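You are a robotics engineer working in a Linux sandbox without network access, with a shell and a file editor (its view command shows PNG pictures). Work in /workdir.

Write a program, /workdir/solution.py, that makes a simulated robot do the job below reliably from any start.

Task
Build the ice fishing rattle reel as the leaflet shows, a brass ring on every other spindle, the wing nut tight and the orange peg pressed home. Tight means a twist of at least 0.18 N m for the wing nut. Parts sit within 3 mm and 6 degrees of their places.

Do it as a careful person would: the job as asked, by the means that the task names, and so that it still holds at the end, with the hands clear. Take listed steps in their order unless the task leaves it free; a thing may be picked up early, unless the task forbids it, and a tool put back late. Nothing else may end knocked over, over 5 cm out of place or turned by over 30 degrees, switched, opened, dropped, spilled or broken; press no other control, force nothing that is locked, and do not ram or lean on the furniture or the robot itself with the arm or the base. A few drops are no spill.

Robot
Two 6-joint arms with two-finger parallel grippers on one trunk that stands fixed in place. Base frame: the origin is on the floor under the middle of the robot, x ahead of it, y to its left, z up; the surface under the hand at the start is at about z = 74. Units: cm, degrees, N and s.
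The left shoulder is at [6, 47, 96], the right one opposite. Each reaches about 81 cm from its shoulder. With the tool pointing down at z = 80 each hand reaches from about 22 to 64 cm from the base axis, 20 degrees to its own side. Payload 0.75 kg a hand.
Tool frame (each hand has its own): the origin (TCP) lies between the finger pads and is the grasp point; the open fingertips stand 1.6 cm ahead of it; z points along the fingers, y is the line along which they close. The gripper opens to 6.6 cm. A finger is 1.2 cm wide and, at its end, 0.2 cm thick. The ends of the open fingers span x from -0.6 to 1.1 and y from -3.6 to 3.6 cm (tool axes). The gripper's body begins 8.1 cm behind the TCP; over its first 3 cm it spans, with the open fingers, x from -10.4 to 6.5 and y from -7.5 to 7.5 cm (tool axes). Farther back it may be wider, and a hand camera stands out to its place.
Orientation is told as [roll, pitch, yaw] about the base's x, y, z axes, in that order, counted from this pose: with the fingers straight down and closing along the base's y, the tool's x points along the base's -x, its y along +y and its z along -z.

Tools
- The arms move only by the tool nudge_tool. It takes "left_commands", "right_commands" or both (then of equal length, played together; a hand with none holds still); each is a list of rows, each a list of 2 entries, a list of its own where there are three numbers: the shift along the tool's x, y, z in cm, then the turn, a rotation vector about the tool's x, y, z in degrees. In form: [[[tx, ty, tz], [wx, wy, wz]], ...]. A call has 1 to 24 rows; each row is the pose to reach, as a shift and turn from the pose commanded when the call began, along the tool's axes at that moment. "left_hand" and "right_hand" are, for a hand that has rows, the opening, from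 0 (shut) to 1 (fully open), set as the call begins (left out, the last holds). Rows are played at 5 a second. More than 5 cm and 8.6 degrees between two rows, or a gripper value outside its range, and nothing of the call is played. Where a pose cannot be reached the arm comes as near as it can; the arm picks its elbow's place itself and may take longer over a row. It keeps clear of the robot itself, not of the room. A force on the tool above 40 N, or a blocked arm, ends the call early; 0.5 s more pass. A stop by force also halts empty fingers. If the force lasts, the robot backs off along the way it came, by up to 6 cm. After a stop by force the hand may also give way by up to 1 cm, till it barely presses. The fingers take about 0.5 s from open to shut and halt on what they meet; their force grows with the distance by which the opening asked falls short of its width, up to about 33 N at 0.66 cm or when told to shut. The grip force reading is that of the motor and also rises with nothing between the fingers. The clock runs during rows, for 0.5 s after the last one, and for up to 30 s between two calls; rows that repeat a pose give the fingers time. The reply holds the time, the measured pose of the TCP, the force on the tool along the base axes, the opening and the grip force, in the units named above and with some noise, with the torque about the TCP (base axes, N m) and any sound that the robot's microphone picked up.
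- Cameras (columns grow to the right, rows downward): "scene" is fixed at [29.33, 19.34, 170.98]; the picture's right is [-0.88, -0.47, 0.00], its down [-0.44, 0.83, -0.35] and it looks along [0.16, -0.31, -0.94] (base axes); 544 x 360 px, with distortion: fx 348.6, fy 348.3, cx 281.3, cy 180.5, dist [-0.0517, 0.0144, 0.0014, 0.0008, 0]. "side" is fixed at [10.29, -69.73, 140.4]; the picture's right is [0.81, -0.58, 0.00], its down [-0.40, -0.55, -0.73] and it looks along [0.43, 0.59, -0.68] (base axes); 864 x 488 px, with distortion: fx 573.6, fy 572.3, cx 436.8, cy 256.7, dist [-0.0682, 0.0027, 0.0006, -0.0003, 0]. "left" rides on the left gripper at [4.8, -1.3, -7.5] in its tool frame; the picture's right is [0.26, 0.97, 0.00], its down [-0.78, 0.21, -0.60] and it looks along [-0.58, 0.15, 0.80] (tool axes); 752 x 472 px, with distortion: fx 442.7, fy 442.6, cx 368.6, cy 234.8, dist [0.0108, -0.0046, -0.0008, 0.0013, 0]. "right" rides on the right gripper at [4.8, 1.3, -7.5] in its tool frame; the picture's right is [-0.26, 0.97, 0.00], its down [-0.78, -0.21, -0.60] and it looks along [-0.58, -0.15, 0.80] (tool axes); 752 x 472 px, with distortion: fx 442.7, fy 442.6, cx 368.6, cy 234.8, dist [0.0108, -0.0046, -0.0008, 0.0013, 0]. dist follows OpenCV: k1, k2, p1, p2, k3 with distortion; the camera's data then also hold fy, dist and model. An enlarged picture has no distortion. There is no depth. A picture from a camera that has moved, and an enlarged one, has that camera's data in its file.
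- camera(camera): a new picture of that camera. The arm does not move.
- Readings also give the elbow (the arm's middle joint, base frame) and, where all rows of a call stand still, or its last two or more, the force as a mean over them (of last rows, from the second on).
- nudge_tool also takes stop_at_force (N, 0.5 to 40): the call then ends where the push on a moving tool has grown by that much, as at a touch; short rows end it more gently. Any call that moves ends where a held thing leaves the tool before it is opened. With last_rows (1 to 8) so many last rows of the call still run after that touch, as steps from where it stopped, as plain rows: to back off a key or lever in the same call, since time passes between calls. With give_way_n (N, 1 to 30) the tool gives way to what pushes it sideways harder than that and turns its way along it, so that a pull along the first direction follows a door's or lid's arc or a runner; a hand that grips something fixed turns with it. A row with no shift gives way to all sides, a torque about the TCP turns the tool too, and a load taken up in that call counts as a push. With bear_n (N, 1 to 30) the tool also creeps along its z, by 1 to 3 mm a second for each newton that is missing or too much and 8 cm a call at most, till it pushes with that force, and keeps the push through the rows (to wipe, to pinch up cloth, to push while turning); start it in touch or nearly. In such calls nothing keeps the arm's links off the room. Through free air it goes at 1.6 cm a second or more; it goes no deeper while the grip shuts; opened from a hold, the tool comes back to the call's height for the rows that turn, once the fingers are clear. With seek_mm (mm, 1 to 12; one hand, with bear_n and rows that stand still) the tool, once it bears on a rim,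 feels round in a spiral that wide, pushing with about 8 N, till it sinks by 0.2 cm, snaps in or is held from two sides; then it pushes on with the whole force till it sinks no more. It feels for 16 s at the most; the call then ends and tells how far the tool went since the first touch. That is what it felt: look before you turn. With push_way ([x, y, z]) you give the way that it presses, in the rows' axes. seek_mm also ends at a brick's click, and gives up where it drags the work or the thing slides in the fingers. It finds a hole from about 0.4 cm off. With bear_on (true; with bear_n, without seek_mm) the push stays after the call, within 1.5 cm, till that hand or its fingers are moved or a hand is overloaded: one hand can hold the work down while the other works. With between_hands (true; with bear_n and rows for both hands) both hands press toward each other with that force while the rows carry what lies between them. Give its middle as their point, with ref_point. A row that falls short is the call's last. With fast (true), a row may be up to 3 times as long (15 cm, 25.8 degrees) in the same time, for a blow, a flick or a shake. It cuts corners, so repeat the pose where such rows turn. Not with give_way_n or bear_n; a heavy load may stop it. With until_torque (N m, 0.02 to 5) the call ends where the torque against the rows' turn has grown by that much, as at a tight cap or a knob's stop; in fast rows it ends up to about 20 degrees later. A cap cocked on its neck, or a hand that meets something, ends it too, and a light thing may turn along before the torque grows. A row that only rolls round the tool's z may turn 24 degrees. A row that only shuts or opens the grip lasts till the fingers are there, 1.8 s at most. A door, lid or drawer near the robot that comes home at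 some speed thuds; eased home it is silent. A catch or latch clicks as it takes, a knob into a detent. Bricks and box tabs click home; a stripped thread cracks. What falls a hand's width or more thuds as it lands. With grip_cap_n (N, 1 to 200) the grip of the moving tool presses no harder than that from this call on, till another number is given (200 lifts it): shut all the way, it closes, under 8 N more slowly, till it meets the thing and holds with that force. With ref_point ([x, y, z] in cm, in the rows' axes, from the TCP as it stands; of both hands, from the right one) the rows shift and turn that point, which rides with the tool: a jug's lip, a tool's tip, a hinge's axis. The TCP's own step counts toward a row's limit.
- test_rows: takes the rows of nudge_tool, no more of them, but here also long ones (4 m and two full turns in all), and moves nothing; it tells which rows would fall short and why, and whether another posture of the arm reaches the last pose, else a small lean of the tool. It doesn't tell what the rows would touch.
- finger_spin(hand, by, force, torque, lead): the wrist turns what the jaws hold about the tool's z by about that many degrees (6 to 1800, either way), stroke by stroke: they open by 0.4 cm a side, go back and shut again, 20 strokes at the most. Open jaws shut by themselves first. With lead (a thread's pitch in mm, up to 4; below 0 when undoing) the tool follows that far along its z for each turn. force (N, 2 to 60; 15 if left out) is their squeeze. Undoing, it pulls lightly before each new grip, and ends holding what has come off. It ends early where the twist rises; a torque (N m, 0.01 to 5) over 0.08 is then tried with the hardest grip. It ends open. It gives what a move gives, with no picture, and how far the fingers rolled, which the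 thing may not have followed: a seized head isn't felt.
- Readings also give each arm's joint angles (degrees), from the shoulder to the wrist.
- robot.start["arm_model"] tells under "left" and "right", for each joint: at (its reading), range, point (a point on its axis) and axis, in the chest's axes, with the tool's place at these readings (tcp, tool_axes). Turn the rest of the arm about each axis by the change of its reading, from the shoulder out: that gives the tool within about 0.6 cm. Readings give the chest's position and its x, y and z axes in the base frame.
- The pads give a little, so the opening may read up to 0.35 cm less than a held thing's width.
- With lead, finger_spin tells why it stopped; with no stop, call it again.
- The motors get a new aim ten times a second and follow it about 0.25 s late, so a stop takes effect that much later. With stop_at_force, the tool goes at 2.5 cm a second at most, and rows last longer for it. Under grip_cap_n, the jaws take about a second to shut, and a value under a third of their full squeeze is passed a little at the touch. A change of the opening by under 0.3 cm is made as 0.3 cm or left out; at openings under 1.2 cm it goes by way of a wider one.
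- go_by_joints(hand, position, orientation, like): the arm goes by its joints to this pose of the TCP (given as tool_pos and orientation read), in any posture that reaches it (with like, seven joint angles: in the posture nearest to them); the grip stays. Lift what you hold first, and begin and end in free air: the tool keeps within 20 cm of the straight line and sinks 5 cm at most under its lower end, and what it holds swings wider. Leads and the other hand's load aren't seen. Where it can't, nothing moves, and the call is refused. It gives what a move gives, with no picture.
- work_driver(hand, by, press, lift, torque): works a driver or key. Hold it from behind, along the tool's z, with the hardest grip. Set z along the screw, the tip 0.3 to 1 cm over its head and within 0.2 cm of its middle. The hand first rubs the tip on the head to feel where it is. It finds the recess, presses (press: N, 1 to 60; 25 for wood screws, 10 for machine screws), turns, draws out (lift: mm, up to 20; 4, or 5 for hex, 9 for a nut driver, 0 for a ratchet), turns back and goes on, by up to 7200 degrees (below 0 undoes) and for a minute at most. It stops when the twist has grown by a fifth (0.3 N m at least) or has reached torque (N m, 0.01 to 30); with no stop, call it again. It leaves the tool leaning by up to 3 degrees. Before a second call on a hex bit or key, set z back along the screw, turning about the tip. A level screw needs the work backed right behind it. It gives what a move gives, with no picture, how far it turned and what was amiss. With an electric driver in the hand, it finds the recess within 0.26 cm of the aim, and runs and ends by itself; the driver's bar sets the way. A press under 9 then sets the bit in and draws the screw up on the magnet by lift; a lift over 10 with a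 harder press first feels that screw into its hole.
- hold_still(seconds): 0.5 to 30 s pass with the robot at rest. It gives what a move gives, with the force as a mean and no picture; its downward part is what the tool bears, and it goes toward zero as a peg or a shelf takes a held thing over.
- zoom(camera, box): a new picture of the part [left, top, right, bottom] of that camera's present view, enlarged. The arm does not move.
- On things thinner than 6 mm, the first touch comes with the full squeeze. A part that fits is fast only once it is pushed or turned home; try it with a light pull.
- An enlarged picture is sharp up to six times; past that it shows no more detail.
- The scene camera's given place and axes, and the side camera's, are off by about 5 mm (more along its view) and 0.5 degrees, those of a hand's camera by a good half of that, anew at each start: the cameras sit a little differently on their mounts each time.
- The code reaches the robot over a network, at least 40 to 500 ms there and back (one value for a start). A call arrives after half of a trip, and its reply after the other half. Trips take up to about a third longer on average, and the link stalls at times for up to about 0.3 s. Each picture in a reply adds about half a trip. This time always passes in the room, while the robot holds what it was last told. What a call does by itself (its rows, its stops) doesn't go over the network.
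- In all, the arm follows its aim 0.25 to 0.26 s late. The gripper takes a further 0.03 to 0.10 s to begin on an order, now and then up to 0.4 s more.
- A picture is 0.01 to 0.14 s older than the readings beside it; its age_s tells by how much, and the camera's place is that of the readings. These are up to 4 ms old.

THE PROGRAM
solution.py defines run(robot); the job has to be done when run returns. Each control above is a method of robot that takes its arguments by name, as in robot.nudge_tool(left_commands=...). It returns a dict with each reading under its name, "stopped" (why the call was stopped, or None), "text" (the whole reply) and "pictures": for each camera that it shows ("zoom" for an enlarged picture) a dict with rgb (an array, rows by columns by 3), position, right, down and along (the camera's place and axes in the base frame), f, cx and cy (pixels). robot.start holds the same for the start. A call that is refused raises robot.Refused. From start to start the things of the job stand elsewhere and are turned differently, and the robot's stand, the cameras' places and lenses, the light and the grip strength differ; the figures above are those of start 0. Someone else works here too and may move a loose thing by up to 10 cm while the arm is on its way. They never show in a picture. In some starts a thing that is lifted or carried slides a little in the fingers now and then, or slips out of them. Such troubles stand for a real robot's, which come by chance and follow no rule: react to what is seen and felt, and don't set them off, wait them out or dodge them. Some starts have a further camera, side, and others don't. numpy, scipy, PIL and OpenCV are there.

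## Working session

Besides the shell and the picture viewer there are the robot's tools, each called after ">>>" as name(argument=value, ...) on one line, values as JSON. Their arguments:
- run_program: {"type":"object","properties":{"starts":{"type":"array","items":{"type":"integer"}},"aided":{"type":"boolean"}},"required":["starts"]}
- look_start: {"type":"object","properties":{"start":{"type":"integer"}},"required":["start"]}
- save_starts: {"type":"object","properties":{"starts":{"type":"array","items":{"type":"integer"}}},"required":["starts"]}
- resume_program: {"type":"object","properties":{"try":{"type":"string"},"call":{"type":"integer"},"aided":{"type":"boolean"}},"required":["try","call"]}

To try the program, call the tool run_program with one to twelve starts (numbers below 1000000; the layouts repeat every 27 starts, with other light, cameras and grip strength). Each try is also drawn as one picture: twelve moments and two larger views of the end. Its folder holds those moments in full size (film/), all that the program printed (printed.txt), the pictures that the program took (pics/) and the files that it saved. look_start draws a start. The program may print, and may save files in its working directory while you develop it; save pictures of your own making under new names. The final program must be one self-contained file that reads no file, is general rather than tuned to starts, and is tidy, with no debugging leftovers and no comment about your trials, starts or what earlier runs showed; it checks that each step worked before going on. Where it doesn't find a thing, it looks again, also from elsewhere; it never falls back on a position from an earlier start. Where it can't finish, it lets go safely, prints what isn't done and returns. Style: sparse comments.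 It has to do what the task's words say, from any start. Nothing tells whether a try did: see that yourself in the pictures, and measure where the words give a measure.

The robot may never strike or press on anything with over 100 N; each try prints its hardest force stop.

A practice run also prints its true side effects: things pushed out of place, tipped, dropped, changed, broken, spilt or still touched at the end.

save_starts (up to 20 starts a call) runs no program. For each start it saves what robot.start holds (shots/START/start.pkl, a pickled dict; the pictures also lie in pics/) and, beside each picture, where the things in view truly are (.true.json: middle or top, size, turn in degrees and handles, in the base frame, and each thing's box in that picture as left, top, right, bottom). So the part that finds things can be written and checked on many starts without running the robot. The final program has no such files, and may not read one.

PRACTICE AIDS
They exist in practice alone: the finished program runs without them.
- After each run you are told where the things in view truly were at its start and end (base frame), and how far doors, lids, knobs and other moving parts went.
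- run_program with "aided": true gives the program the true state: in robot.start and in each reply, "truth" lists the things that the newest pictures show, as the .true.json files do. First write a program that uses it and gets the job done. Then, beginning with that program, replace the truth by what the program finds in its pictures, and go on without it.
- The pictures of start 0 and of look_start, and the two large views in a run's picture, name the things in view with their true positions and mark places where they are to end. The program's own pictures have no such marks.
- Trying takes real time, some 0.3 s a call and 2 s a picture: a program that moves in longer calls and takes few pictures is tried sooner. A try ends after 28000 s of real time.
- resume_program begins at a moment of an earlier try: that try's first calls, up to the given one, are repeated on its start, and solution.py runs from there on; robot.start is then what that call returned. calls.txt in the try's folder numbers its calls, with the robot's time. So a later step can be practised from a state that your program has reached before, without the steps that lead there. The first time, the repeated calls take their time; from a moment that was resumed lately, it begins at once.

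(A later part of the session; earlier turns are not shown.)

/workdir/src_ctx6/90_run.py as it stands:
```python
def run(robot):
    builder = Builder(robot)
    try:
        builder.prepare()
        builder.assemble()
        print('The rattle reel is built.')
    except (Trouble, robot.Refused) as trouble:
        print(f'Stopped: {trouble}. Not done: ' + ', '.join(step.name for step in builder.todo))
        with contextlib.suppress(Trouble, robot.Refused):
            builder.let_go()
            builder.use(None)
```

```bash
cd /workdir; cat src/70_moves.py src/75_hunt.py
```

```text
# ---------------------------------------------------------------- picking and placing

class Worker(Surveyor):
    def __init__(self, robot):
        super().__init__(robot)
        self.busy = self.helper = None
        self.tried = []
        self.far_camera = Frame(self.belief, None, np.eye(4), np.zeros(6))

    def dislike(self, thing, arm, hold):
        """A cost for taking a thing much as it was taken before."""
        R = (thing.at() @ hold.T)[:3, :3]
        return sum(1.2 for t, a, old in self.tried if t is thing and a is arm and np.linalg.norm(logm(old.T @ R)) < .3)

    def travel(self, arm, goal, opening=None):
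        if opening and opening > arm.width + .5 and arm.tip()[2] < FLOOR - 1:
            arm.glide(aloft(arm.at()), 2.5)
        here = arm.at()
        if np.linalg.norm((here - goal)[:2, 3]) < 1 and np.abs(arm.joints(goal) - arm.q).max() < 30 * DEG:
            return arm.glide(goal, 2.5, opening=opening)
        hang = max(arm.hang(here), arm.hang(goal))
        for rise in (0, 5, 10):
            up, above = (aloft(T, hang) for T in (here, goal))
            start, end = (arm.joints(T) for T in (up, above))
            swing = arm.arc(start, end, FLOOR + hang + rise)
            if not self.leaflet or min(clearance(self.leaflet.at(), arm.at(q), FULL_OPENING) for q in swing) > 1:
                break
        self.belief.loosen(arm.slots, arm.DOUBT * .04)
        arm.follow(arm.line(here, up, 2.5) + swing + arm.line(above, goal, 2.5), opening)

    def park(self, arm):
        self.travel(arm, pose([26, 52 * arm.sign, 102], facing(20 * DEG * arm.sign, 0)))

    def dismiss(self):
        if self.helper:
            self.park(self.helper)
        self.helper = None

    def use(self, arm):
        if arm is not self.busy:
            self.dismiss()
            if self.busy:
                self.park(self.busy)
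        self.busy = arm

    def nearest_arm(self, place):
        return min(self.arms, key=lambda arm: np.linalg.norm(place - arm.shoulder))

    def face(self, arm, target, distance, turn, tilt, thing=None):
        """Points the hand's camera at a place, from where the thing shows well; tells whether there is such a view."""
        self.use(arm)
        around, radial, q = Obstacles(self, target), bearing(target - arm.shoulder), arm.q
        views = [(viewpoint(target, radial + turn + a, t, distance), .5 * a * a + 3 * (t - tilt) ** 2)
                 for a in np.arange(-4, 5) * 20 * DEG for t in TILTS]
        views = sorted(((cost + strain(arm, T, aloft(T)), k, T) for k, (T, cost) in enumerate(views)))
        best = np.inf, None
        for cost, _, T in views:
            if cost >= best[0]:
                break
            cost += around.cost(T, FULL_OPENING)
            if cost < best[0]:
                arm.q = arm.joints(T)
                hidden = over(3, self.shown(arm.first, arm.camera, thing)) if thing else 0
                best = min(best, (cost + hidden, T), key=lambda view: view[0])
        arm.q = q
        if best[0] < np.inf:
            self.travel(arm, best[1], opening=FULL_OPENING)
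        return best[0] < np.inf

    def inspect(self, arm, target, distance, things, turn=0., tilt=15 * DEG):
        """Looks at these things from where the first of them shows well."""
        return self.see(arm, *things) if self.face(arm, target, distance, turn, tilt, things[0]) else [False] * len(things)

    def verify(self, thing):
        """Takes a close look at where a thing is thought to be."""
        middle, distance = apply(thing.at(), thing.shape.skin.mean(0)), 28 if thing in self.holders else 22
        return any(self.inspect(self.nearest_arm(middle), middle, distance, thing.hosts()[:2], turn)[0] for turn in (.7, -.7))

    def post(self, place):
        """The idle arm goes to where its camera looks across at this place."""
        arm = self.helper = next(a for a in self.arms if a is not self.busy)
        way, distance = bearing(place - arm.shoulder), np.linalg.norm((place - arm.shoulder)[:2])
        radius = np.clip(distance - 28, 25, 36)
        tilt = np.arctan2(distance - radius + 8, 103 - place[2]) - 33 * DEG
        self.travel(arm, pose(arm.shoulder + radius * heading(way) + 2 * UP, facing(way, tilt)), opening=FULL_OPENING)

    def watch_from_afar(self, things):
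        """The idle arm sees how these things stand to each other."""
        if not self.helper:
            self.post(np.mean([t.place() for t in things], axis=0))
        self.far_camera.put(self.helper.camera, np.eye(4), spread(.15, .15, .3, .3))
        return self.read(self.snapshot(self.helper, things), self.far_camera, things)

    def pick(self, thing, way):
        arm, hold = way.arm, way.hold
        wide, bias = min(hold.width + hold.room, FULL_OPENING), np.zeros(3)
        self.use(arm)
        self.tried.append((thing, arm, (thing.at() @ hold.T)[:3, :3]))
        view = backed(thing.at() @ hold.T, stand_off(thing))
        self.travel(arm, view, opening=FULL_OPENING if thing.name in ('disc', 'reel arm') else wide)
        if not self.see(arm, thing)[0]:
            self.dismiss()
            if not self.inspect(arm, thing.place(), 22, thing.hosts()[:2], tilt=0)[0]:
                raise Trouble(f'the {thing.name} is not where it was', thing)
            self.travel(arm, backed(thing.at() @ hold.T, stand_off(thing)), opening=wide)
        for _ in range(3):
            T = shifted(thing.at() @ hold.T, bias)
            near = backed(T, 2)
            arm.follow(arm.line(arm.at(), near, 1.5) + arm.line(near, T, .5), opening=wide, free=False)
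            miss = arm.tip() - apply(thing.at() @ hold.T, FINGERTIP)
            TRACE('note', '  land', miss, level=1 if np.linalg.norm(miss) > .25 else 1.2)
            if np.linalg.norm(miss) < .25:
                break
            bias -= .5 * miss.clip(-.4, .4)
        if np.linalg.norm(miss) > .6:
            raise Trouble(f'the fingers did not get to the {thing.name}')
        held = inv(arm.at()) @ thing.at()
        arm.grip(0)
        TRACE('note', '  gripped', thing.name, arm.width, offset(inv(hold.T), held)[:3], level=1.2)
        if abs(arm.width - hold.width + .15) > .4:
            raise Trouble(f'the fingers did not close on the {thing.name}', thing)
        held[1, 3] -= apply(held @ hold.T, FINGERTIP)[1]
        on_reel = self.base in thing.hosts()[1:]
        thing.put(arm, held, spread(.15, .12, 3, 3 if thing.period else 0))
        arm.load = thing
        arm.glide(shifted(arm.at(), 1.6 * UP), .5, free=False)
        if on_reel:
            self.jostle()

    def look_in_hand(self, arm, marks=()):
        """Finds the held part anew, and with it what it is to go on; tells which of them were found."""
        part = arm.load
        part.loosen(spread(.15, .15, 2.5, 1.5 if part.period else 0))
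        found = self.see(arm, part, *marks)
        return [found[0] or self.see(arm, part)[0], *found[1:]]

    def lower(self, arm, seat, height, step, bias=0., **options):
        """Brings the held part to a height over its seat; gives where its foot then is, from that point."""
        goal = seat.at() @ at_height(height)
        arm.glide(shifted(goal, bias) @ inv(arm.load.local()), step, **options)
        miss = arm.load.place() - goal[:3, 3]
        TRACE('note', f'  lower {height:.2f}', miss, level=1.2)
        return miss

    def hover(self, arm, seat, entry, marks, twice=False):
        """Brings the held part over its seat, and sees how the two stand to each other."""
        part = arm.load
        self.travel(arm, seat.at() @ at_height(entry + 2.2) @ inv(part.local()))
        held, *found = self.look_in_hand(arm, marks)
        if not held:
            raise Trouble(f'the {part.name} is not held as it was', part)
        TRACE('note', '  doubt', part.name, round(self.belief.doubt(seat, part), 3), found, level=1)
        if twice or not any(found) or self.belief.doubt(seat, part) > .1:
            if not any(found):
                self.jostle()
            if not any(found + self.watch_from_afar([part, *marks])[1:]):
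                raise Trouble('the reel is not where it was', self.base)
            TRACE('note', '  doubt far', round(self.belief.doubt(seat, part), 3), level=1)

    def line_up(self, arm, seat, height):
        """Stops with the held part just over its seat; gives the aim's correction with which that came right."""
        bias = np.zeros(3)
        for _ in range(4):
            miss = self.lower(arm, seat, height, .5, bias)
            bias -= .4 * miss * [1, 1, 0]
            if np.linalg.norm(miss[:2]) < .17:
                break
            self.lower(arm, seat, height + 1.2, .6, free=False)
        return bias

    def enter(self, arm, seat, entry, depth, marks):
        """Starts the held part into or onto its seat; pressing down pushes outward, so it aims a little inward."""
        part, inward = arm.load, -heading(bearing(seat.place() - arm.shoulder))
        limit = depth - (.25 if part.name == 'peg' else .42)
        for attempt in range(4):
            self.hover(arm, seat, entry, marks, part.name == 'disc' or attempt > 0)
            bias = self.line_up(arm, seat, entry + .5) + .08 * inward
            short = self.lower(arm, seat, entry - depth, .3, bias, free=False)[2]
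            TRACE('note', '  enter', part.name, attempt, round(short, 2), level=1)
            if short < limit or self.feel(arm, seat, entry - depth, bias, inward, limit):
                return
            self.lower(arm, seat, entry + 1.6, .6, free=False)
        raise Trouble(f'the {part.name} did not go on', part)

    def feel(self, arm, seat, height, bias, inward, limit):
        """Slides the part round on what it bears on; tells whether it sank to within the limit of this height."""
        part = arm.load
        here = start = shifted(seat.at() @ at_height(height), bias) @ inv(part.local())
        self.jostle()
        for angle in np.arange(5) * np.pi / 2:
            goal = shifted(start, .3 * inward + .6 * rz(angle) @ inward)
            arm.follow(arm.line(here, goal, .25), free=False)
            here, T = goal, inv(seat.at()) @ part.at()
            TRACE('note', '    feel', T[:3, 3] - height * UP, level=1)
            if T[2, 3] < height + limit:
                self.belief.update(seat, part, pose(T[2, 3] * UP, T[:3, :3]), np.diag([300., 300, 0, 0, 0, 0]))
                self.lower(arm, seat, height, .3, free=False)
                return True
        return False

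    def jostle(self):
        """Whatever touches the reel may shift it and turn its cage."""
        self.base.loosen(spread(.15, 0, 0, 1))
        if self.cage:
            self.cage.loosen(spread(0, 0, .1, 2))

    def release(self, arm, parent, T, doubt, lie=STANDING):
        part, arm.load = arm.load, None
        part.put(parent, T, doubt, lie)
        arm.grip(min(arm.width + 1.05, FULL_OPENING), rows=2)

    def set_down(self, arm, goal, lie):
        """Lays the held part on the bench."""
        part = arm.load
        self.dismiss()
        self.travel(arm, goal @ at_height(2.5) @ lie @ inv(part.local()))
        self.look_in_hand(arm)
        arm.glide(goal @ at_height(-.05) @ lie @ inv(part.local()), .5, free=False)
        T = part.at() @ inv(lie)
        self.release(arm, None, upright(*T[:2, 3], TABLE, yaw_of(T)), spread(.4, .02, .1, 5), lie)
        arm.glide(shifted(arm.at(), 2.5 * UP), .8, free=False)

    def shift(self, part, site, outlook=lambda double: 0, limit=np.inf):
        """Moves a part to a free place, if that and outlook, the cost of using it there, stay under the limit."""
        lies = part.kind.lies[:1 + (part.lying() or isinstance(part.parent, Arm))]
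        ways = [(lie, turn, 2 * np.pi) for lie in lies if lie is not STANDING for turn in (90, -90, 55, -55, 125, -125)]
        ways += [(lie, 0, 0) for lie in lies if lie is STANDING]
        best, double = (np.inf, None, None, None), copy.copy(part)
        for (cost, _, spot), (lie, turn, period) in itertools.product(spots(self, part, site), ways):
            double.parent, double.base, double.lie = None, spot @ pose(R=rz(turn * DEG)), lie
            cost += 5 * (lie is not lies[0])
            later = outlook(double) if cost + 2 < best[0] else np.inf
            if later < limit:
                way = plan(self, part, Target(double.base, lie, period))
                if way.cost + later < limit and cost + way.cost + 2 * later < best[0]:
                    best = cost + way.cost + 2 * later, way, double.base @ pose(R=rz(way.turn)), lie
                    TRACE('keep')
        _, way, goal, lie = best
        if way:
            TRACE('kept')
            TRACE('note', 'SHIFT', LOG['plan'], 'to', goal[:2, 3], 'standing' if lie is STANDING else 'lying')
            if not way.arm.load:
                self.pick(part, way)
            self.set_down(way.arm, goal, lie)
        return bool(way)

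    def put_aside(self, arm):
        """Lays the held part on the bench, if need be just as it hangs."""
        part, T = arm.load, arm.at()
        if part is not self.base:
            if self.shift(part, self.base.at()):
                return
            spot = next(spot for _, bring, spot in spots(self, part, self.base.at()) if bring is arm)[:3, 3]
            T = pose(spot + 10 * UP, facing(bearing(spot - arm.shoulder), 0))
            self.travel(arm, T)
        lowest = apply(T @ part.local(), part.shape.skin)[:, 2].min()
        arm.glide(shifted(T, (TABLE + .1 - lowest) * UP), .5, free=False)
        self.release(arm, None, part.at(), np.zeros(6))
        part.lose()

    def let_go(self):
        arm = self.busy
        if arm and arm.load:
            self.put_aside(arm)
        elif arm:
            arm.grip(min(arm.width + 1.5, FULL_OPENING))

    def carry_reel(self, site, way):
        """Carries the reel arm by its axle, just clear of what it passes over."""
        arm, base = way.arm, self.base
        self.pick(base, way)
        swing = arm.arc(arm.q, arm.joints(site @ at_height(1.6) @ inv(base.local())), 0)
        swept = cKDTree(np.vstack([apply(arm.at(q) @ base.local(), BOARD.skin)[:, :2] for q in swing]))
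        passed = np.vstack([apply(t.at(), t.shape.skin) for t in self.things if base not in t.hosts()])
        lift = np.r_[passed[swept.query(passed[:, :2])[0] < 1.5, 2] - TABLE, 0].max() + 4
        arm.glide(shifted(arm.at(), (lift - 1.6) * UP), .8)
        for _ in range(2):
            goal = site @ at_height(lift) @ inv(base.local())
            if np.abs(offset(arm.at(), goal)[3:]).max() > 6 * DEG or np.linalg.norm((arm.at() - goal)[:3, 3]) > 1:
                if strain(arm, goal) < np.inf:
                    arm.follow(arm.arc(arm.q, arm.joints(goal), arm.tip()[2] - .5))
                    base.loosen(spread(.3, .3, 4, 25))
                    self.see(arm, base)
            TRACE('note', '  reel in hand: lift', round(lift, 1), 'lean', round(lean(base.at()) / DEG, 1), base.place(), round(yaw_of(base.at()) / DEG))
        arm.glide(upright(*site[:3, 3], yaw_of(base.at())) @ inv(base.local()), .5, free=False)
        self.release(arm, None, upright(*base.place()[:2], TABLE, yaw_of(base.at())), spread(.5, .02, .1, 20))
        arm.glide(shifted(arm.at(), 3 * UP), .8, free=False)




# ---------------------------------------------------------------- finding what has fallen

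View = collections.namedtuple('View', 'picture T cover mask')


class Veil:
    """Hides whatever shows on the marked pixels of a picture."""

    def __init__(self, picture, mask):
        self.picture, self.mask = picture, mask

    def hides(self, P, eye):
        return sample(self.mask, self.picture.pixel(P)[None])[0] > 0 if len(P) else np.zeros(0, bool)


def attitudes(part, step):
    """All attitudes in which a part can come to rest, about a step apart."""
    for tilt in spaced(0, np.pi / len(part.shape.flips), step):
        for azimuth in spaced(0, 2 * np.pi, step / max(np.sin(tilt), step / 6))[1:]:
            R = turn_onto(UP, rz(azimuth) @ ry(tilt) @ UP + 1e-6)
            if part.shape is not NUT:
                yield R
                continue
            for spin in spaced(0, np.pi, step)[1:]:
                if lean(part.nearest_lie(pose(R=R @ rz(spin)))[1]) < 32 * DEG:
                    yield R @ rz(spin)


class Hunter(Worker):
    def comb(self, things):
        """Passes the hands' cameras over the bench till these things are found."""
        for arm, radius, angle in itertools.product(self.arms, (27, 42), (0, 35, 70)):
            if any(t.lost() for t in things):
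                way = -arm.sign * angle * DEG
                self.use(arm)
                self.travel(arm, pose(arm.shoulder + radius * heading(way) + 6 * UP, facing(way, -10 * DEG)),
                            opening=FULL_OPENING)
                self.locate_lost(*from_above(arm.picture(), arm.camera))

    def freeze(self, picture, arm):
        """Keeps a picture with its camera's pose, and marks the pixels at which the known things have their edges."""
        cover, T = self.cover(arm.camera), arm.camera.at()
        mask = silhouette(picture, apply(inv(T) @ self.leaflet.at(), LEAFLET.points))
        for shape, S in cover.members:
            if shape in (FINGER, KNUCKLE):
                mask |= cv2.dilate(silhouette(picture, apply(S, shape.corners)), np.ones((11, 11)))
            else:
                P, D = picture.outline(shape, S, cover)
                strokes = picture.pixel(apply(S, np.stack([P - .2 * D, P + .2 * D], 1)))
                cv2.polylines(mask, list(strokes.round().astype('i4')), False, 1, 3)
        return View(picture, T, cover, mask)

    def hot_spots(self, views, part, place):
        """Points near a place at which the part could rest and all views show strange edges; each with the best view."""
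        extent = np.ptp(part.shape.skin, axis=0) / 2
        step = max(.5, extent.max() / 6)
        P = np.array(list(itertools.product(*[np.arange(-10, 10, step)] * 2, np.arange(.4, 14, step)))) + [*place[:2], TABLE]
        known = cKDTree(np.vstack([apply(t.at(), t.shape.skin) for t in self.things]))
        P = P[np.minimum(known.query(P)[0], P[:, 2] - TABLE) < extent.max() + .5]
        heat, seen = np.zeros((2, len(views), len(P)))
        for k, (picture, T, cover, mask) in enumerate(views):
            C = apply(inv(T), P)
            slope = np.linalg.norm(np.dstack([cv2.Sobel(picture.tone, -1, i, 1 - i) for i in (0, 1)]), axis=2) / 8
            strange = np.sqrt(np.clip(slope - 2 * picture.floor(), 0, 10)) * (1 - cv2.dilate(mask, np.ones((3, 3))))
            strange = cv2.GaussianBlur(strange.astype('f4'), (0, 0), .55 * extent.mean() * picture.f[0] / np.median(C[:, 2]))
            uv = picture.pixel(C)
            seen[k] = picture.shows(uv, 8) & ~cover.hides(C, np.zeros(3))
            heat[k] = strange[tuple(np.clip(uv, 0, picture.size - 1).astype(int).T[::-1])] * seen[k]
        score = np.sqrt(heat).sum(0) / (seen.sum(0) + .7) * (seen.sum(0) > 1)
        for _ in range(6):
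            k = score.argmax()
            TRACE('note', '    hot', P[k], round(score[k], 2), heat[:, k], level=1.3)
            yield P[k], [views[i] for i in np.argsort(-heat[:, k]) if seen[i, k]]
            score *= np.linalg.norm(P - P[k], axis=1) > max(extent.max(), 1.5)

    def bear_out(self, part, T, views):
        """Draws a part from this pose onto all views; gives how well it meets their strange edges, and where."""
        middle = pose(apply(T, part.shape.skin.mean(0)))
        part.put(None, middle, spread(.5, .5, 10, 10), inv(middle) @ T)
        shares, weights = [], []
        for picture, camera, cover, mask in views:
            self.far_camera.put(None, camera, spread(.04, .04, .1, .1))
            cover, G = Group(cover, Veil(picture, mask)), inv(camera) @ part.at()
            shown = len(picture.outline(part.shape, G, cover)[0]) / (len(picture.outline(part.shape, G, Group())[0]) + 1)
            share, found = match(picture, self.far_camera, part, part.shape, cover)
            shares, weights = shares + [share], weights + [shown]
            if share > .4:
                part.belief.x = found[0]
                part.belief.update(self.far_camera, part, *found[1:])
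            elif shown > .4:
                break
        T = part.at()
        part.put(None, np.eye(4), np.zeros(6))
        return np.dot(shares, weights) / max(sum(weights), 1.2, 2 * max(weights)), T

    def deduce(self, views, part, place):
        """Finds a part, resting anyhow near a place, from the edges that nothing else accounts for."""
        middle, size = part.shape.skin.mean(0), np.ptp(part.shape.skin, axis=0).max() / 2
        turns, best = list(attitudes(part, max(.5 / size, .15))), (.55, None)
        for spot, views in self.hot_spots(views, part, place):
            if not views or best[0] > .7:
                break
            picture, camera, _, mask = views[0]
            target, reach = apply(inv(camera), spot), (.6 * size + .6)
            depths = spaced(-size / 2, size / 2, 6 / size) if size > 4 else [0]
            guesses = [pose(target + d * unit(target) - R @ middle, R) for d in depths for R in camera[:3, :3].T @ turns]
            found = picture.search(part.shape, guesses, Group(), reach * picture.f[0] / target[2], None, mask)
            for _, T in found[:6]:
                score, T = self.bear_out(part, camera @ T, views)
                TRACE('lead', part, score, T)
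                if score > best[0] and apply(T, part.shape.skin)[:, 2].min() > TABLE - .5:
                    best = score, T
        if best[1] is not None:
            lie, T = part.nearest_lie(best[1])
            part.put(None, T, spread(.15, .12, 4, 4), lie)
        return not part.lost()

    def rummage(self, part, place, seats):
        """Looks at a place from several sides for a lost part, on one of these seats or resting anyhow."""
        arm, views = self.nearest_arm(place), []
        for turn, tilt in ((0, -10), (1.2, 10), (-1.2, 10)):
            if not self.face(arm, place, 27, turn, tilt * DEG):
                return False
            picture = arm.picture()
            self.read(picture, arm.camera, [t for t in self.things if np.linalg.norm(t.place() - place) < 20])
            for seat in seats:
                part.put(seat.parent, seat.T, spread(.12 if part.name == 'ring' else .06, .3, 3, 90 * bool(part.period)))
                if (self.shown(picture, arm.camera, part) > 1 and sight(picture, arm.camera, part, self.cover(arm.camera, part), .6)
                        and offset(seat.at(), part.at())[2] > -.25):
                    return True
                part.put(None, np.eye(4), np.zeros(6))
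            views.append(self.freeze(picture, arm))
        TRACE('views', self, views, part, place)
        found = self.deduce(views, part, place)
        TRACE('deduced', views, part)
        return found

    def hunt(self, part, seats):
        """Searches where a lost part was last, and on everything that it may have fallen on."""
        hosts = [(self.base, 0), (self.base, 12), (self.rack, 0), (self.tray, 5)] + [(disc, 0) for disc in self.parts['disc']]
        start, done = part.last[:3, 3], []
        places = [apply(host.at(), [x, 0, 0]) for host, x in hosts if not host.lost()] + [start]
        for place in sorted(places, key=lambda p: np.linalg.norm((p - start)[:2]) - 5 * (p is places[0])):
            place = np.r_[place[:2], TABLE + (7 if place is places[0] else 3)]
            if all(np.linalg.norm((place - other)[:2]) > 6 for other in done):
                done.append(place)
                if self.rummage(part, place, [seat for seat in seats if np.linalg.norm(seat.place() - place) < 13]):
                    return
```

```bash
cd /workdir; cat src/80_job.py src/90_run.py
```

```text
# ---------------------------------------------------------------- the job

THREAD_START, NUT_SEAT, PITCH = 12.85, 12.1, .125

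# The leaflet's steps; the seats are on the reel arm or on its first disc, the cage.
Step = collections.namedtuple('Step', 'name on_cage seats entry drops')
STEPS = [Step('spacer', False, [at_height(2)], 11, [0, 1, 2, 3]),
         Step('disc', False, [at_height(3.2)], 9.8, [.1, .6, 1.2]),
         Step('sleeve', False, [at_height(5.6)], 7.4, [.1, 1, 2]),
         Step('spindle', True, [pose(hole + .1 * UP) for hole in HOLES], .9, [0]),
         Step('ring', True, [pose(hole + UP) for hole in HOLES[::2]], 4.6, [.3, 1, 2, 3]),
         Step('disc', True, [at_height(5.6)], 4.2, [0]),
         Step('washer', False, [at_height(11.2)], 1.8, [.7]),
         Step('collar', False, [at_height(11.6)], 1.4, [.7]),
         Step('wing nut', False, [at_height(THREAD_START)], .15, [0]),
         Step('peg', False, [pose((TAIL, 0, .6))], 1.4, [0])]


class Slot:
    def __init__(self, step, T):
        self.step, self.name, self.T, self.part = step, step.name, T, None


class Keeper(Hunter):
    """Keeps track of what is on the reel, and of the room around it."""

    def __init__(self, robot):
        super().__init__(robot)
        self.slots = [Slot(step, T) for step in STEPS for T in step.seats]
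        self.suspect = None
        self.surveyed = self.calibrated = self.settled = self.audited = False

    def fitted(self, *names):
        return [slot.part for slot in self.slots if slot.part and (slot.name in names or not names)]

    def spare(self):
        """The parts that are in sight and not fitted."""
        return [t for t in self.things if t not in self.fitted() + self.holders and not t.lost()]

    def open_slots(self):
        """Those of the first step that is not done."""
        empty = [slot for slot in self.slots if not slot.part]
        return [slot for slot in empty if slot.step is empty[0].step]

    def seat(self, slot):
        return Seat(self.cage if slot.step.on_cage else self.base, slot.T)

    def seated(self, part, slot):
        T = inv(self.seat(slot).at()) @ part.at()
        return np.linalg.norm(T[:2, 3]) < .35 and T[2, 3] < (1.25 if part.name == 'peg' else .22) and lean(T) < 5 * DEG

    def fill(self, slot, part):
        slot.part = part
        self.cage = self.cage or (part if part.name == 'disc' else None)

    def vacate(self, part):
        for slot in self.slots:
            slot.part = None if slot.part is part else slot.part

    def seats_for(self, part):
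        """The free seats on which a lost part may be."""
        seats = [self.seat(slot) for slot in self.open_slots() if slot.name == part.name]
        if part.name == 'ring' and self.cage:
            seats = [Seat(self.cage, pose(hole + UP)) for hole in HOLES]
        if part.name == 'wing nut' and seats:
            seats += [Seat(self.base, at_height(NUT_SEAT + z)) for z in (.4, 0)]
        seats += [part.home] * bool(part.home)
        if part.name == 'spindle':
            leans = [pose(R=expm(a * DEG * heading(k * 2 * np.pi / n))) for a, n in ((9, 6), (17, 12)) for k in range(n)]
            seats += [Seat(seat.parent, seat.T @ at_height(.5) @ T @ at_height(-.4)) for seat in seats for T in leans]
        return [seat for seat in seats if all(np.linalg.norm(seat.place() - t.place()) > 1 for t in self.parts[part.name])]

    def survey(self):
        """Empties the hand and finds out where everything is."""
        self.let_go()
        self.use(None)
        known = {t: (t.at() @ inv(t.lie), t.lie) for t in self.things if not t.lost()}
        overview = self.take_stock()
        for thing, (T, lie) in known.items():
            missed = thing.lost() and thing.parent is None
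            if missed:
                thing.put(None, T, spread(.4, .05, .1, 4 if thing.period or lie is not STANDING else 0), lie)
            if (missed or thing is self.suspect and np.linalg.norm((thing.at() @ inv(lie) - T)[:3, 3]) < 1) \
                    and not thing.lost() and not self.verify(thing):
                self.give_up_on(thing, overview)
        self.comb(self.holders)
        if self.base.lost():
            raise Trouble('the reel arm is not to be seen')
        if self.base in known and np.abs(offset(known[self.base][0], self.base.at()) * [1, 1, 0, 0, 0, 10]).max() > 1.5:
            self.settled = False
        if self.cage:
            self.cage.loosen(spread(0, 0, .1, 6))
        for part in self.loose():
            if part.lost() and part.last is not None and part not in self.holders:
                self.hunt(part, self.seats_for(part))
        self.comb(self.things)
        for part, slot in itertools.product(self.spare(), self.open_slots()):
            if part.name == slot.name and self.base in part.hosts() and self.seated(part, slot):
                self.fill(slot, part)
        self.surveyed, self.audited, self.suspect = True, False, None

    def give_up_on(self, thing, overview):
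        """The thing is lost, unless a fallen disc may be hiding it."""
        if thing not in self.holders or not any(disc.lost() for disc in self.parts['disc']):
            hosted = thing.parent is not None
            thing.lose()
            self.vacate(thing)
            if hosted:
                self.locate_lost(*overview)

    def calibrate(self):
        """Each arm looks at the reel arm from two sides, which tells how its joints err."""
        for arm in sorted(self.arms, key=lambda arm: arm is self.nearest_arm(self.base.place())):
            for turn, tilt in ((.8, 0), (-.8, 25)):
                if not self.inspect(arm, apply(self.base.at(), [4, 0, 4]), 28, [self.base], turn, tilt * DEG)[0]:
                    raise Trouble('the reel arm is not where it was', self.base)
        self.calibrated = True

    def audit(self):
        """Makes sure, while the cage is open, that every spindle and ring is still in its place."""
        slots = [slot for slot in self.slots if slot.part and slot.name in ('spindle', 'ring')]
        doubts = dict.fromkeys(slots if len(self.fitted('disc')) == 1 else [], 0)
        arm = self.nearest_arm(self.base.place())
        for turn, tilt in ((0, 15), (1.1, 20), (-1.1, 20), (0, -10)):
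            if not doubts:
                break
            for slot in doubts:
                slot.part.loosen(spread(.02, .08, 1.5, 0))
            found = self.inspect(arm, self.cage.place() + 3 * UP, 24, [self.cage] + [s.part for s in doubts], turn, tilt * DEG)
            for slot, seen in zip(list(doubts), found[1:]):
                doubts[slot] += seen or self.shown(arm.first, arm.camera, slot.part) > 1.5
                if seen and self.seated(slot.part, slot):
                    del doubts[slot]
            TRACE('note', '  audit', [(s.name, n) for s, n in doubts.items()], level=1)
        for slot, count in doubts.items():
            if count > 1:
                part, slot.part = slot.part, None
                if self.seated(part, slot):
                    part.lose()
                raise Trouble(f'a {part.name} has left its place')
        self.audited = True

    def strays(self):
        """Loose parts that have come to rest on the reel."""
        return [t for t in self.spare() if t.parent is None and t.raised()
                and gaps(apply(t.at(), t.shape.skin), self.whole(self.base), self.base.at()).min() < .8]

    def clear(self):
        """Takes a fallen part off the reel, and before it any spindle that keeps the fingers from it."""
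        stray = max(self.strays(), key=lambda t: t.place()[2] + 9 * (t.name == 'disc'))
        near = sorted(self.fitted('spindle'), key=lambda t: gaps(apply(t.at(), t.shape.skin), stray.shape, stray.at()).min())
        self.audited = False
        for part in [stray] + near[:3 * (len(self.fitted('disc')) == 1)]:
            try:
                if self.shift(part, self.base.at()):
                    return
            finally:
                if self.base not in part.hosts():
                    self.vacate(part)
        raise Trouble(f'the fallen {stray.name} cannot be reached', stray)

    def outlook(self, part, site):
        """Gives the cost of using a part from where a double of it lies, once the reel stands at the site."""
        scene = dict(but=[part, self.base, *self.fitted()], more=[(FINISHED, site)])
        if part.name == 'peg':
            return prospects(self, part, Target(site @ STEPS[-1].seats[0], entry=STEPS[-1].entry), **scene)
        return functools.partial(easiest_pick, self, **scene)

    def choose_site(self):
        """Where to build the reel: what cannot be moved stays within reach, and an arm can bring the peg."""
        spare, peg = [t for t in self.spare() if self.base not in t.hosts()], self.parts['peg'][0]
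        stuck = functools.cache(lambda t: t.parent is not None or easiest_pick(self, t, spare) == np.inf)
        movable = [t for t in spare if not stuck(t)]
        but = [self.base, *self.fitted(), *spare]
        ease = functools.cache(lambda t, *arms: easiest_pick(self, t, but, arms=arms or None))
        best, tried = (np.inf, self.base.at()), []
        for cost, site in sites(self):
            if cost + 1 > best[0] or len(tried) > 80:
                break
            if any(np.linalg.norm(offset(site, other) * [1, 1, 0, 0, 0, 9]) < 2 for other in tried):
                continue
            tried.append(site)
            more = [(FINISHED, site)]
            if peg in spare:
                puts = easiest_puts(self, peg, Target(site @ STEPS[-1].seats[0], entry=STEPS[-1].entry), but, more)
                cost += min(put + min(ease(peg, arm) / 2, DETOUR) for arm, put in puts.items())
            for t in spare:
                if cost < best[0] and stuck(t) and ease(t) < np.inf and gaps(t.place(), FINISHED, site) < 14:
                    cost += .8 * over(easiest_pick(self, t, but, more), ease(t))
            if cost < best[0] and (self.stands_at(site) or plan(self, self.base, Target(site, period=2 * np.pi), movable).arm):
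                best = cost, site
        TRACE('note', 'SITE', best[1][:2, 3], round(yaw_of(best[1]) / DEG), 'from', self.base.place()[:2], round(yaw_of(self.base.at()) / DEG), 'cost %.1f' % best[0], 'tried', len(tried))
        return best[1], movable

    def stands_at(self, site):
        return np.abs(offset(site, self.base.at())).max() < .05

    def settle_reel(self):
        site, movable = self.choose_site()
        stays = self.stands_at(site)
        for part in movable:
            gap = gaps(apply(part.at(), part.shape.skin), FINISHED, site).min()
            if gap < 12:
                outlook = self.outlook(part, site)
                if gap < 1.2 and not stays or outlook(part) > easiest_pick(self, part) + 3 + DETOUR * (part.name == 'peg'):
                    self.shift(part, site, lambda double: min(outlook(double), 30))
        if not stays:
            way = plan(self, self.base, Target(site, period=2 * np.pi))
            others = [apply(t.at(), t.shape.skin) for t in self.things if self.base not in t.hosts()]
            if not way.arm or gaps(np.vstack(others), BOARD, site).min() < .6:
                raise Trouble('the reel arm cannot be moved')
            self.carry_reel(site, way)
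            self.jostle()
            if not self.verify(self.base):
                raise Trouble('the reel arm is not where it was put', self.base)
        self.settled, self.audited = True, False


class Builder(Keeper):
    def __init__(self, robot):
        super().__init__(robot)
        self.tight = self.home = False

    def next_task(self):
        for due, task in ((not self.surveyed, self.survey), (not self.calibrated, self.calibrate),
                          (self.strays(), self.clear), (not self.settled and not self.tight, self.settle_reel),
                          (not self.audited, self.audit), (self.fitted('wing nut') and not self.tight, self.screw_down),
                          (self.open_slots(), self.mount), (not self.home, self.push_home)):
            if due:
                return task

    def undone(self):
        left = collections.Counter(slot.name for slot in self.slots if not slot.part)
        return ([f'{name} ({count} to fit)' for name, count in left.items()]
                + ['tightening the wing nut'] * (not self.tight) + ['pressing the peg home'] * (not self.home))

    def build(self):
        for arm in self.arms:
            self.find_fingers(arm, arm.first)
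            self.park(arm)
        self.work()

    def work(self):
        best, patience = -1, 0
        while task := self.next_task():
            if len(self.fitted()) + self.tight > best:
                best, patience = len(self.fitted()) + self.tight, 30
            if patience <= 0:
                raise Trouble('too many attempts have failed')
            patience -= 1
            try:
                TRACE('check', self, task)
                task()
            except Trouble as trouble:
                print(f'{trouble}; looking again')
                self.surveyed, self.suspect = False, trouble.suspect or self.suspect
                for arm in self.arms:
                    self.belief.loosen(arm.slots, arm.DOUBT * .1)
        self.use(None)

    def marks(self, slot):
        """The things by which a seat is found."""
        discs, spindles, place = self.fitted('disc'), self.fitted('spindle'), self.seat(slot).place()
        return {'ring': discs + [t for t in spindles if np.linalg.norm((t.place() - place)[:2]) < 1],
                'disc': discs + [self.base] + spindles, 'peg': [self.base]}.get(slot.name, discs[-1:] + [self.base])

    def choose(self):
        """The plan, the part, its slot and the target to go on with."""
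        slots = self.open_slots()
        step, parts = slots[0].step, [t for t in self.spare() if t.name == slots[0].name]
        if not parts:
            raise Trouble(f'no {step.name} is to be seen')
        arm = self.nearest_arm(parts[0].place())
        parts.sort(key=lambda t: np.linalg.norm(t.place() - (arm.shoulder if t.parent is self.rack else self.base.place())))
        slots.sort(key=lambda slot: -np.linalg.norm(self.seat(slot).place() - arm.shoulder))
        ways = [(part, part.lie @ flip, slot) for part in parts[:3] for slot in slots[:2]
                for flip in part.shape.flips[:1 + part.lying()]]
        best = None
        for part, part.lie, slot in ways:
            target = Target(self.seat(slot).at(), STANDING, part.period if step.on_cage else 0, step.entry, step.drops)
            way = plan(self, part, target)
            if not best or way.cost < best[0].cost:
                best = way, part, slot, target, part.lie
                TRACE('keep')
            if way.cost < 3:
                break
        TRACE('kept')
        way, part, slot, target, part.lie = best
        return way, part, slot, target

    def mount(self):
        """Puts the next part on."""
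        way, part, slot, target = self.choose()
        if way.cost > DETOUR and self.shift(part, self.base.at(), prospects(self, part, target), way.cost - 2):
            return
        if not way.arm:
            self.settled = False
            raise Trouble(f'there is no way to put the {part.name} on', part)
        arm, step, marks = way.arm, slot.step, self.marks(slot)
        seat = Seat(self.seat(slot).parent, slot.T @ pose(R=rz(way.turn)))
        TRACE('note', 'MOUNT', LOG['plan'], level=1)
        self.use(arm)
        shoulder = arm.shoulder * [1, -1, 1]
        if part.name == 'disc' and np.linalg.norm(part.place() - shoulder) > np.linalg.norm(seat.place() - shoulder):
            self.post(seat.place() + step.entry * UP)
        self.pick(part, way)
        if part.name == 'wing nut':
            self.start_nut(arm, seat, marks)
        else:
            self.enter(arm, seat, step.entry, min(step.entry - way.drop + .05, .85), marks)
        if part.name == 'peg':
            self.press(arm, 14)
        elif step.entry - way.drop > 1:
            self.slide_down(arm, seat, step, way.drop)
        self.release(arm, seat.parent, seat.T, spread(.04, .3, 1.5, 3 if part.period else 0))
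        self.jostle()
        self.dismiss()
        height = self.confirm(arm, part, slot)
        self.fill(slot, part)
        self.home = part.name == 'peg' and arm.snapped and height < .25
        self.audited = all(slot.name != 'disc' for slot in self.open_slots())

    def slide_down(self, arm, seat, step, height):
        """Lowers a part that has entered; the second disc is rocked if it does not take the spindles at once."""
        if step.entry - height > 2.5:
            self.lower(arm, seat, height + 1.4, .8, free=False)
        for turn in (0, 4, -4, 0):
            short = self.lower(arm, Seat(seat, pose(R=rz(turn * DEG))), height, .4, free=False)[2]
            if short < .27 or not (step.name == 'disc' and step.on_cage):
                return
        raise Trouble('the disc does not go onto the spindles')

    def confirm(self, arm, part, slot):
        """Sees that the part is down on its seat, and gives how high over it."""
        seat, seen = self.seat(slot), False
        for turn, tilt in ((0, 20), (.9, 30), (-.9, 30)):
            if self.inspect(arm, seat.place() + UP, 20, [part, *self.marks(slot)], turn, tilt * DEG)[0]:
                height = offset(seat.at(), part.at())[2]
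                TRACE('note', '  seated', part.name, offset(seat.at(), part.at())[:3], round(lean(inv(seat.at()) @ part.at()) / DEG, 1), level=1)
                seen = height > -.25
                if seen and self.seated(part, slot):
                    return height
                part.loosen(spread(.03, .2, 1.5, 0))
        if not seen:
            part.lose()
            self.vacate(part)
        raise Trouble(f'the {part.name} is not down on its seat', part)

    def start_nut(self, arm, seat, marks):
        """Sets the nut on the axle's tip so lightly that the thread takes it."""
        for _ in range(5):
            self.hover(arm, seat, .15, marks)
            bias = self.line_up(arm, seat, .7)
            self.lower(arm, seat, -.2, .3, bias, free=False)
            self.jostle()
            self.look_in_hand(arm, marks)
            miss = arm.load.place() - seat.place()
            TRACE('note', '  nut start', miss, level=1)
            if np.linalg.norm(miss[:2]) < .1 and miss[2] < .15:
                seat.T = upright(0, 0, THREAD_START, yaw_of(inv(self.base.at()) @ arm.load.at()))
                return
            self.lower(arm, seat, 1.6, .5, free=False)
        raise Trouble('the wing nut did not take the thread')

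    def press(self, arm, most):
        """Pushes down, harder and harder, till something snaps home."""
        arm.snapped, q = False, arm.aimed()
        for force in np.arange(3, most + 1, 1.5):
            stopped = arm.play([q + arm.springs(-force * UP)] * 3)
            TRACE('note', '  press', force, arm.reply[arm.side + '_wrist_force'][2], arm.snapped, level=1)
            if stopped or arm.snapped:
                break
        if not stopped:
            arm.play([q + arm.springs(-force / 2 * UP)] * 2)

    def push_home(self):
        """Presses on the peg's head with the shut fingers."""
        slot = self.slots[-1]
        peg, head = slot.part, apply(slot.part.at(), PEG.high * UP)
        arm = self.nearest_arm(head)
        around, radial = Obstacles(self, head, [peg]), bearing(head - arm.shoulder)
        attitudes = [(facing(radial + a, t), abs(np.sin(t))) for t in TILTS for a in np.arange(-6, 7) * SPIN]
        pushes = [pose(head + .5 * slant * UP - R @ FINGERTIP, R) for R, slant in attitudes]
        push = inv(peg.at()) @ min(pushes, key=lambda T: strain(arm, T, aloft(T)) + around.cost(T, 0) + 9 * (1 + T[2, 2]))
        self.use(arm)
        self.travel(arm, backed(peg.at() @ push, 5), opening=FULL_OPENING / 2)
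        if not self.see(arm, peg, self.base)[0]:
            raise Trouble('the peg is not where it was', peg)
        T = peg.at() @ push
        arm.glide(shifted(T, 1.2 * UP), .8, opening=0)
        arm.glide(shifted(T, -.2 * UP), .4, free=False)
        self.press(arm, 30)
        arm.glide(shifted(T, 3 * UP), .8, free=False)
        peg.loosen(spread(.02, .4, 1, 0))
        self.jostle()
        self.home = self.confirm(arm, peg, slot) < .25

    def watch_nut(self, arm, nut):
        """Gives the nut's height on the axle."""
        disc = self.fitted('disc')[-1]
        self.base.loosen(spread(.25, 0, 0, 2))
        self.cage.loosen(spread(0, 0, .1, 6))
        nut.loosen(spread(.02, .12, 1, 10))
        if not (np.linalg.norm(arm.tip() - nut.place()) < 3 and all(self.see(arm, nut, disc))):
            if not any(all(self.inspect(arm, nut.place(), 18, [nut, disc], turn)) for turn in (0, .9)):
                nut.loosen(spread(0, .2, 0, 60))
                raise Trouble('the wing nut is not where it was', nut)
        TRACE('note', '  nut at', nut.local()[:3, 3], 'base', self.base.place()[:2], level=1)
        return nut.local()[2, 3]

    def grip_nut(self, arm, nut, bias, force):
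        """Takes the nut from above between its wings and leans on it, so that the reel cannot turn along."""
        goal = apply(self.base.at(), (nut.local()[2, 3] + .35) * UP)
        for _ in range(4):
            q = arm.joints(pose(goal + bias + 1.6 * UP, facing(yaw_of(nut.at()), 0)))
            q[5] = wrap(q[5] + 75 * DEG, np.pi) - 75 * DEG
            above = shifted(arm.at(q), UP)
            if np.linalg.norm(arm.tip() - goal) > 2.5:
                self.travel(arm, shifted(above, 2 * UP), opening=5.6)
            high = arm.joints(above)
            arm.follow([np.r_[high[:5], arm.q[5]], high] + arm.line(above, arm.at(q), .4), opening=5.6)
            miss = apply(arm.at(), 1.6 * UP) - goal
            bias -= .5 * miss
            TRACE('note', '    land', miss, level=1.2)
            if abs(miss[2]) < .3 and np.linalg.norm(miss[:2]) < .35:
                break
        q, push = arm.aimed(), arm.springs(-force * UP)
        arm.play([q] * 4 + [q + push / 2, q + push], 0)
        if not 1.25 < arm.width < 1.85:
            nut.loosen(spread(0, .2, 0, 60))
            raise Trouble('the fingers did not close on the wing nut', nut)
        return push

    def tighten(self, arm):
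        """Turns in small steps till the wrist reads a safe margin over the twist that is asked for."""
        twists = [0.] * 7
        while arm.q[5] < 140 * DEG and len(twists) < 44:
            if arm.roll((6 if twists[-1] < .25 else 4) * DEG, 2 * DEG):
                return False
            twists.append(arm.reply[arm.side + '_ft_torque'][2])
            if twists[-1] > .46 or min(twists[-2:]) > .36 or min(twists[-7:]) > .28:
                TRACE('note', '  tight', twists[7:], level=1)
                return True
        TRACE('note', '  not tight', twists[7:], level=1)
        return False

    def screw_down(self):
        nut = self.fitted('wing nut')[0]
        arm, bias, seated = self.nearest_arm(nut.place()), np.zeros(3), False
        if np.linalg.norm((nut.place() - arm.shoulder)[:2]) > 57.5:
            raise Trouble('the reel stands too far away for turning the nut')
        self.use(arm)
        for stroke in range(30):
            if stroke % 3 == 0 or seated:
                seated &= self.watch_nut(arm, nut) < NUT_SEAT + .25
            push, start = self.grip_nut(arm, nut, bias, 10 if seated else 8), arm.q[5]
            tight = seated and self.tighten(arm)
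            if seated:
                arm.roll(-2 * DEG, 2 * DEG)
            else:
                seated = bool(arm.roll(100 * DEG - start, 12 * DEG, until_torque=.14))
            turn = arm.q[5] - start
            TRACE('note', '  stroke', stroke, round(turn / DEG), arm.width, arm.reply[arm.side + '_ft_torque'][2], seated, level=1.2)
            height = max(NUT_SEAT, nut.local()[2, 3] - PITCH * turn / (2 * np.pi))
            nut.put(self.base, upright(0, 0, height, yaw_of(nut.local()) - turn + 25 * DEG * seated),
                    spread(.02, .1, 1, 20 if seated else 6))
            if arm.aim is not None:
                arm.play([arm.aimed() - push / 2, arm.aimed() - push])
            if seated or stroke % 3 == 2:
                arm.grip(5.6, rows=2)
            if tight and self.watch_nut(arm, nut) < NUT_SEAT + .2:
                self.tight = True
                return self.find_tail()
        raise Trouble('the wing nut did not come tight')

    def find_tail(self):
        """The reel may have turned along with the nut."""
        for thing in (self.base, self.cage, *self.fitted('wing nut')):
            thing.loosen(spread(0, 0, 0, 20))
        for turn in (.6, -.6):
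            tail = apply(self.base.at(), [11, 0, 2])
            if not self.inspect(self.nearest_arm(tail), tail, 28, [self.base], turn, 0)[0]:
                raise Trouble('the reel has turned', self.base)
            TRACE('note', '  tail', round(yaw_of(self.base.at()) / DEG, 1), round(self.belief.P[self.base.slots[5], self.base.slots[5]] ** .5 / DEG, 2), level=1)


def run(robot):
    builder = Builder(robot)
    try:
        builder.build()
        print('The rattle reel is built.')
    except Exception as trouble:
        TRACE('crash', trouble)
        print(f'Stopped: {trouble}. Not done: ' + ', '.join(builder.undone()) + '.')
            builder.let_go()
            builder.use(None)
```

```bash
cd /workdir; cat sim.py; cat t5.py; cat lg.sh; cat lib.py; cat ed.py; ls runs | tail -20; ls runs/049_start400 | grep -v see | tr '\n' ' '
```

```text
from c1 import *
LOG['save']=0;LOG['verbose']=0
class Sim(Builder):
    def pick(s,t,way): s.tried.append((t,way.arm,(t.at()@way.hold.T)[:3,:3]));s.busy=way.arm;t.put(way.arm,inv(way.hold.T),np.zeros(6));way.arm.load=t;s.costs.append(f'{t.name[:3]}{way.arm.side[0].upper()}{way.cost:.0f}'+('b' if way.hold.width==BOSS else '')+('n' if way.hold.room<1 else '')+('s' if way.hold.cost-3*(way.hold.room<1)>3.9 else ''))
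    def set_down(s,arm,goal,lie): arm.load.put(None,goal,np.zeros(6),lie);arm.load=None;s.costs[-1]+='*'
    def carry_reel(s,site,way): s.pick(s.base,way);s.set_down(way.arm,site,STANDING)
    def release(s,arm,parent,T,doubt,lie=STANDING): arm.load.put(parent,T,doubt,lie);arm.load=None;arm.snapped=True
    def inspect(s,*a,**k): return [True]*12
    def enter(s,*a): pass
    start_nut=press=slide_down=post=dismiss=use=enter
    def confirm(s,*a): return 0
    def screw_down(s): s.tight=True
    def audit(s): s.audited=True
    def survey(s): raise KeyError('survey')
def load(n,cls=Sim):
    b=cls(Fake(pickle.load(open(f'shots/{n%27}/start.pkl','rb'))))
    if not os.path.exists(f'over/p{n}.pkl'):
        pic=ld(n);b.scene.put(None,pic.T,spread(.5,1,.5,.5));cam=Seat(b.scene,np.eye(4))
        b.leaflet,b.edge=Seat(b.scene,inv(pic.T)@find_leaflet(pic)),find_edge(pic)
        for a in b.arms: a.q=a.joints(pose([26,52*a.sign,102],facing(0,0)))
        b.locate_lost(pic,cam)
        pickle.dump((b.leaflet.at(),b.edge,[(t.base,t.lying()) for t in b.things]),open(f'over/p{n}.pkl','wb'))
    L,b.edge,Ts=pickle.load(open(f'over/p{n}.pkl','rb'));b.leaflet=Seat(b.scene,inv(b.scene.at())@L)
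    for t,(T,ly) in zip(b.things,Ts): t.put(t.parent,T,np.zeros(6),t.kind.lies[0] if ly else STANDING)
    return b
if __name__=="__main__":
  for n in [int(a) for a in sys.argv[1:]]:
    b=load(n);b.costs=[];t0=time.time();print(n%27,end=' ')
    b.surveyed=b.calibrated=True
    try: b.work()
    except KeyError as e: b.costs.append('TROUBLE')
    print('    ',np.round(reaches(b,b.base.place())),*b.costs,'t %.0f'%(time.time()-t0),flush=True)
from lib import *
import time
LOG['verbose']=0;LOG['save']=1
views=[]
for f in sys.argv[1:]:
    b,pic,cam,things=thaw(open(f,'rb').read())
    r=plain_read(b,pic,cam,things)
    views.append(b.freeze(pic,cam.parent))
part=b.parts['wing nut'][0]; t=time.time();LOG['verbose']=1.3
b.deduce(views,part,b.base.place()+[0,0,10]); print(time.time()-t)
TRACE('deduced',views,part)
#!/bin/bash
# lg.sh run start [from] [lines] [width]
grep -v "^  lower\|^  land\|^    land\|gripped\|stroke\|MISS spindle share 0.[0-3]\|== call.* audit" runs/$1_start$2/log.txt | sed -n "/${3:-.}/,\$p" | head -${4:-60} | cut -c1-${5:-150}
import glob,os,pickle,sys
sys.path.insert(0,'/workdir')
for _f in sorted(glob.glob('/workdir/src/[0-9]*.py'))+['/workdir/dev.py']: exec(compile(open(_f).read(),_f,'exec'))
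from mont import mont
LOG['dir']='/workdir/v/see';os.makedirs(LOG['dir'],exist_ok=True)
def rect(pic,T,xr,yr,z=0,S=40,grid=1,plane='xy',gamma=1):
    a,b=np.meshgrid(np.arange(xr[0],xr[1],1/S),np.arange(yr[1],yr[0],-1/S))
    P=np.stack([a,b,a*0+z] if plane=='xy' else [a,a*0+z,b] if plane=='xz' else [a*0+z,a,b],-1)
    im=sample(pic.rgb,pic.pixel(apply(T,P)));im=(255*(im/255.)**gamma).astype('u1')
    for x in np.arange(np.ceil(xr[0]/grid)*grid,xr[1],grid):
        for y in np.arange(np.ceil(yr[0]/grid)*grid,yr[1],grid):
            cv2.circle(im,(int(round((x-xr[0])*S)),int(round((yr[1]-y)*S))),3 if abs(x)+abs(y)<1e-6 else 1,(0,255,255) if abs(x*y)>1e-6 else (255,0,255),-1)
    return im
def mkpic(s):
    T=s['T'];return Picture(dict(rgb=s['rgb'],f=s['f'][0],fy=s['f'][1],cx=s['centre'][0],cy=s['centre'][1],position=T[:3,3],right=T[:3,0],down=T[:3,1],along=T[:3,2]))
def sub(path, old, new, cnt=1):
    path='/workdir/src/'+path if '/' not in path else path
    s=open(path).read()
    assert s.count(old)>=1, (path, old)
    assert cnt!=1 or s.count(old)==1, ('several', path, old)
    open(path,'w').write(s.replace(old,new))
def between(path, a, b, new):
    path='/workdir/src/'+path if '/' not in path else path
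    s=open(path).read()
    assert s.count(a)==1, (path,a,s.count(a))
    i=s.index(a); j=s.index(b,i+1) if b else len(s)
    open(path,'w').write(s[:i]+new+s[j:])
044_start304
044_start305
044_start306
044_start307
044_start308
045_start304
046_start304
047_start305
048_start309
048_start310
048_start311
048_start312
048_start313
048_start314
049_start400
049_start401
049_start402
049_start403
049_start404
049_start405
LOG.pkl calls.txt ck_116.pkl ck_13.pkl ck_130.pkl ck_143.pkl ck_156.pkl ck_169.pkl ck_182.pkl ck_195.pkl ck_209.pkl ck_22.pkl ck_225.pkl ck_240.pkl ck_242.pkl ck_261.pkl ck_277.pkl ck_291.pkl ck_300.pkl ck_311.pkl ck_316.pkl ck_345.pkl ck_357.pkl ck_362.pkl ck_391.pkl ck_4.pkl ck_403.pkl ck_408.pkl ck_437.pkl ck_451.pkl ck_462.pkl ck_467.pkl ck_497.pkl ck_50.pkl ck_509.pkl ck_514.pkl ck_525.pkl ck_532.pkl ck_73.pkl ck_84.pkl ck_98.pkl film film.png hunt067.jpg hunt071.jpg hunt079.jpg hunt083.jpg hunt090.jpg hunt094.jpg hunt100.jpg hunt104.jpg hunt113.jpg hunt117.jpg log.txt over1.jpg over1.pkl over10.jpg over10.pkl over11.jpg over11.pkl over12.jpg over12.pkl over13.jpg over13.pkl over14.jpg over14.pkl over2.jpg over2.pkl over3.jpg over3.pkl over4.jpg over4.pkl over5.jpg over5.pkl over6.jpg over6.pkl over7.jpg over7.pkl over8.jpg over8.pkl over9.jpg over9.pkl pics pre003.pkl pre013.pkl pre017.pkl pre022.pkl pre046.pkl pre057.pkl pre059.pkl pre060.pkl pre061.pkl pre062.pkl pre063.pkl pre070.pkl pre072.pkl pre073.pkl pre074.pkl pre075.pkl pre078.pkl pre080.pkl pre081.pkl pre082.pkl pre084.pkl pre085.pkl pre086.pkl pre087.pkl pre089.pkl pre091.pkl pre093.pkl pre096.pkl pre097.pkl pre098.pkl pre099.pkl pre101.pkl pre102.pkl pre103.pkl pre105.pkl pre106.pkl pre107.pkl pre108.pkl pre109.pkl pre110.pkl pre114.pkl pre116.pkl printed.txt solution.py views067.pkl views071.pkl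 views079.pkl views083.pkl views090.pkl views094.pkl views100.pkl views104.pkl views113.pkl views117.pkl 
```

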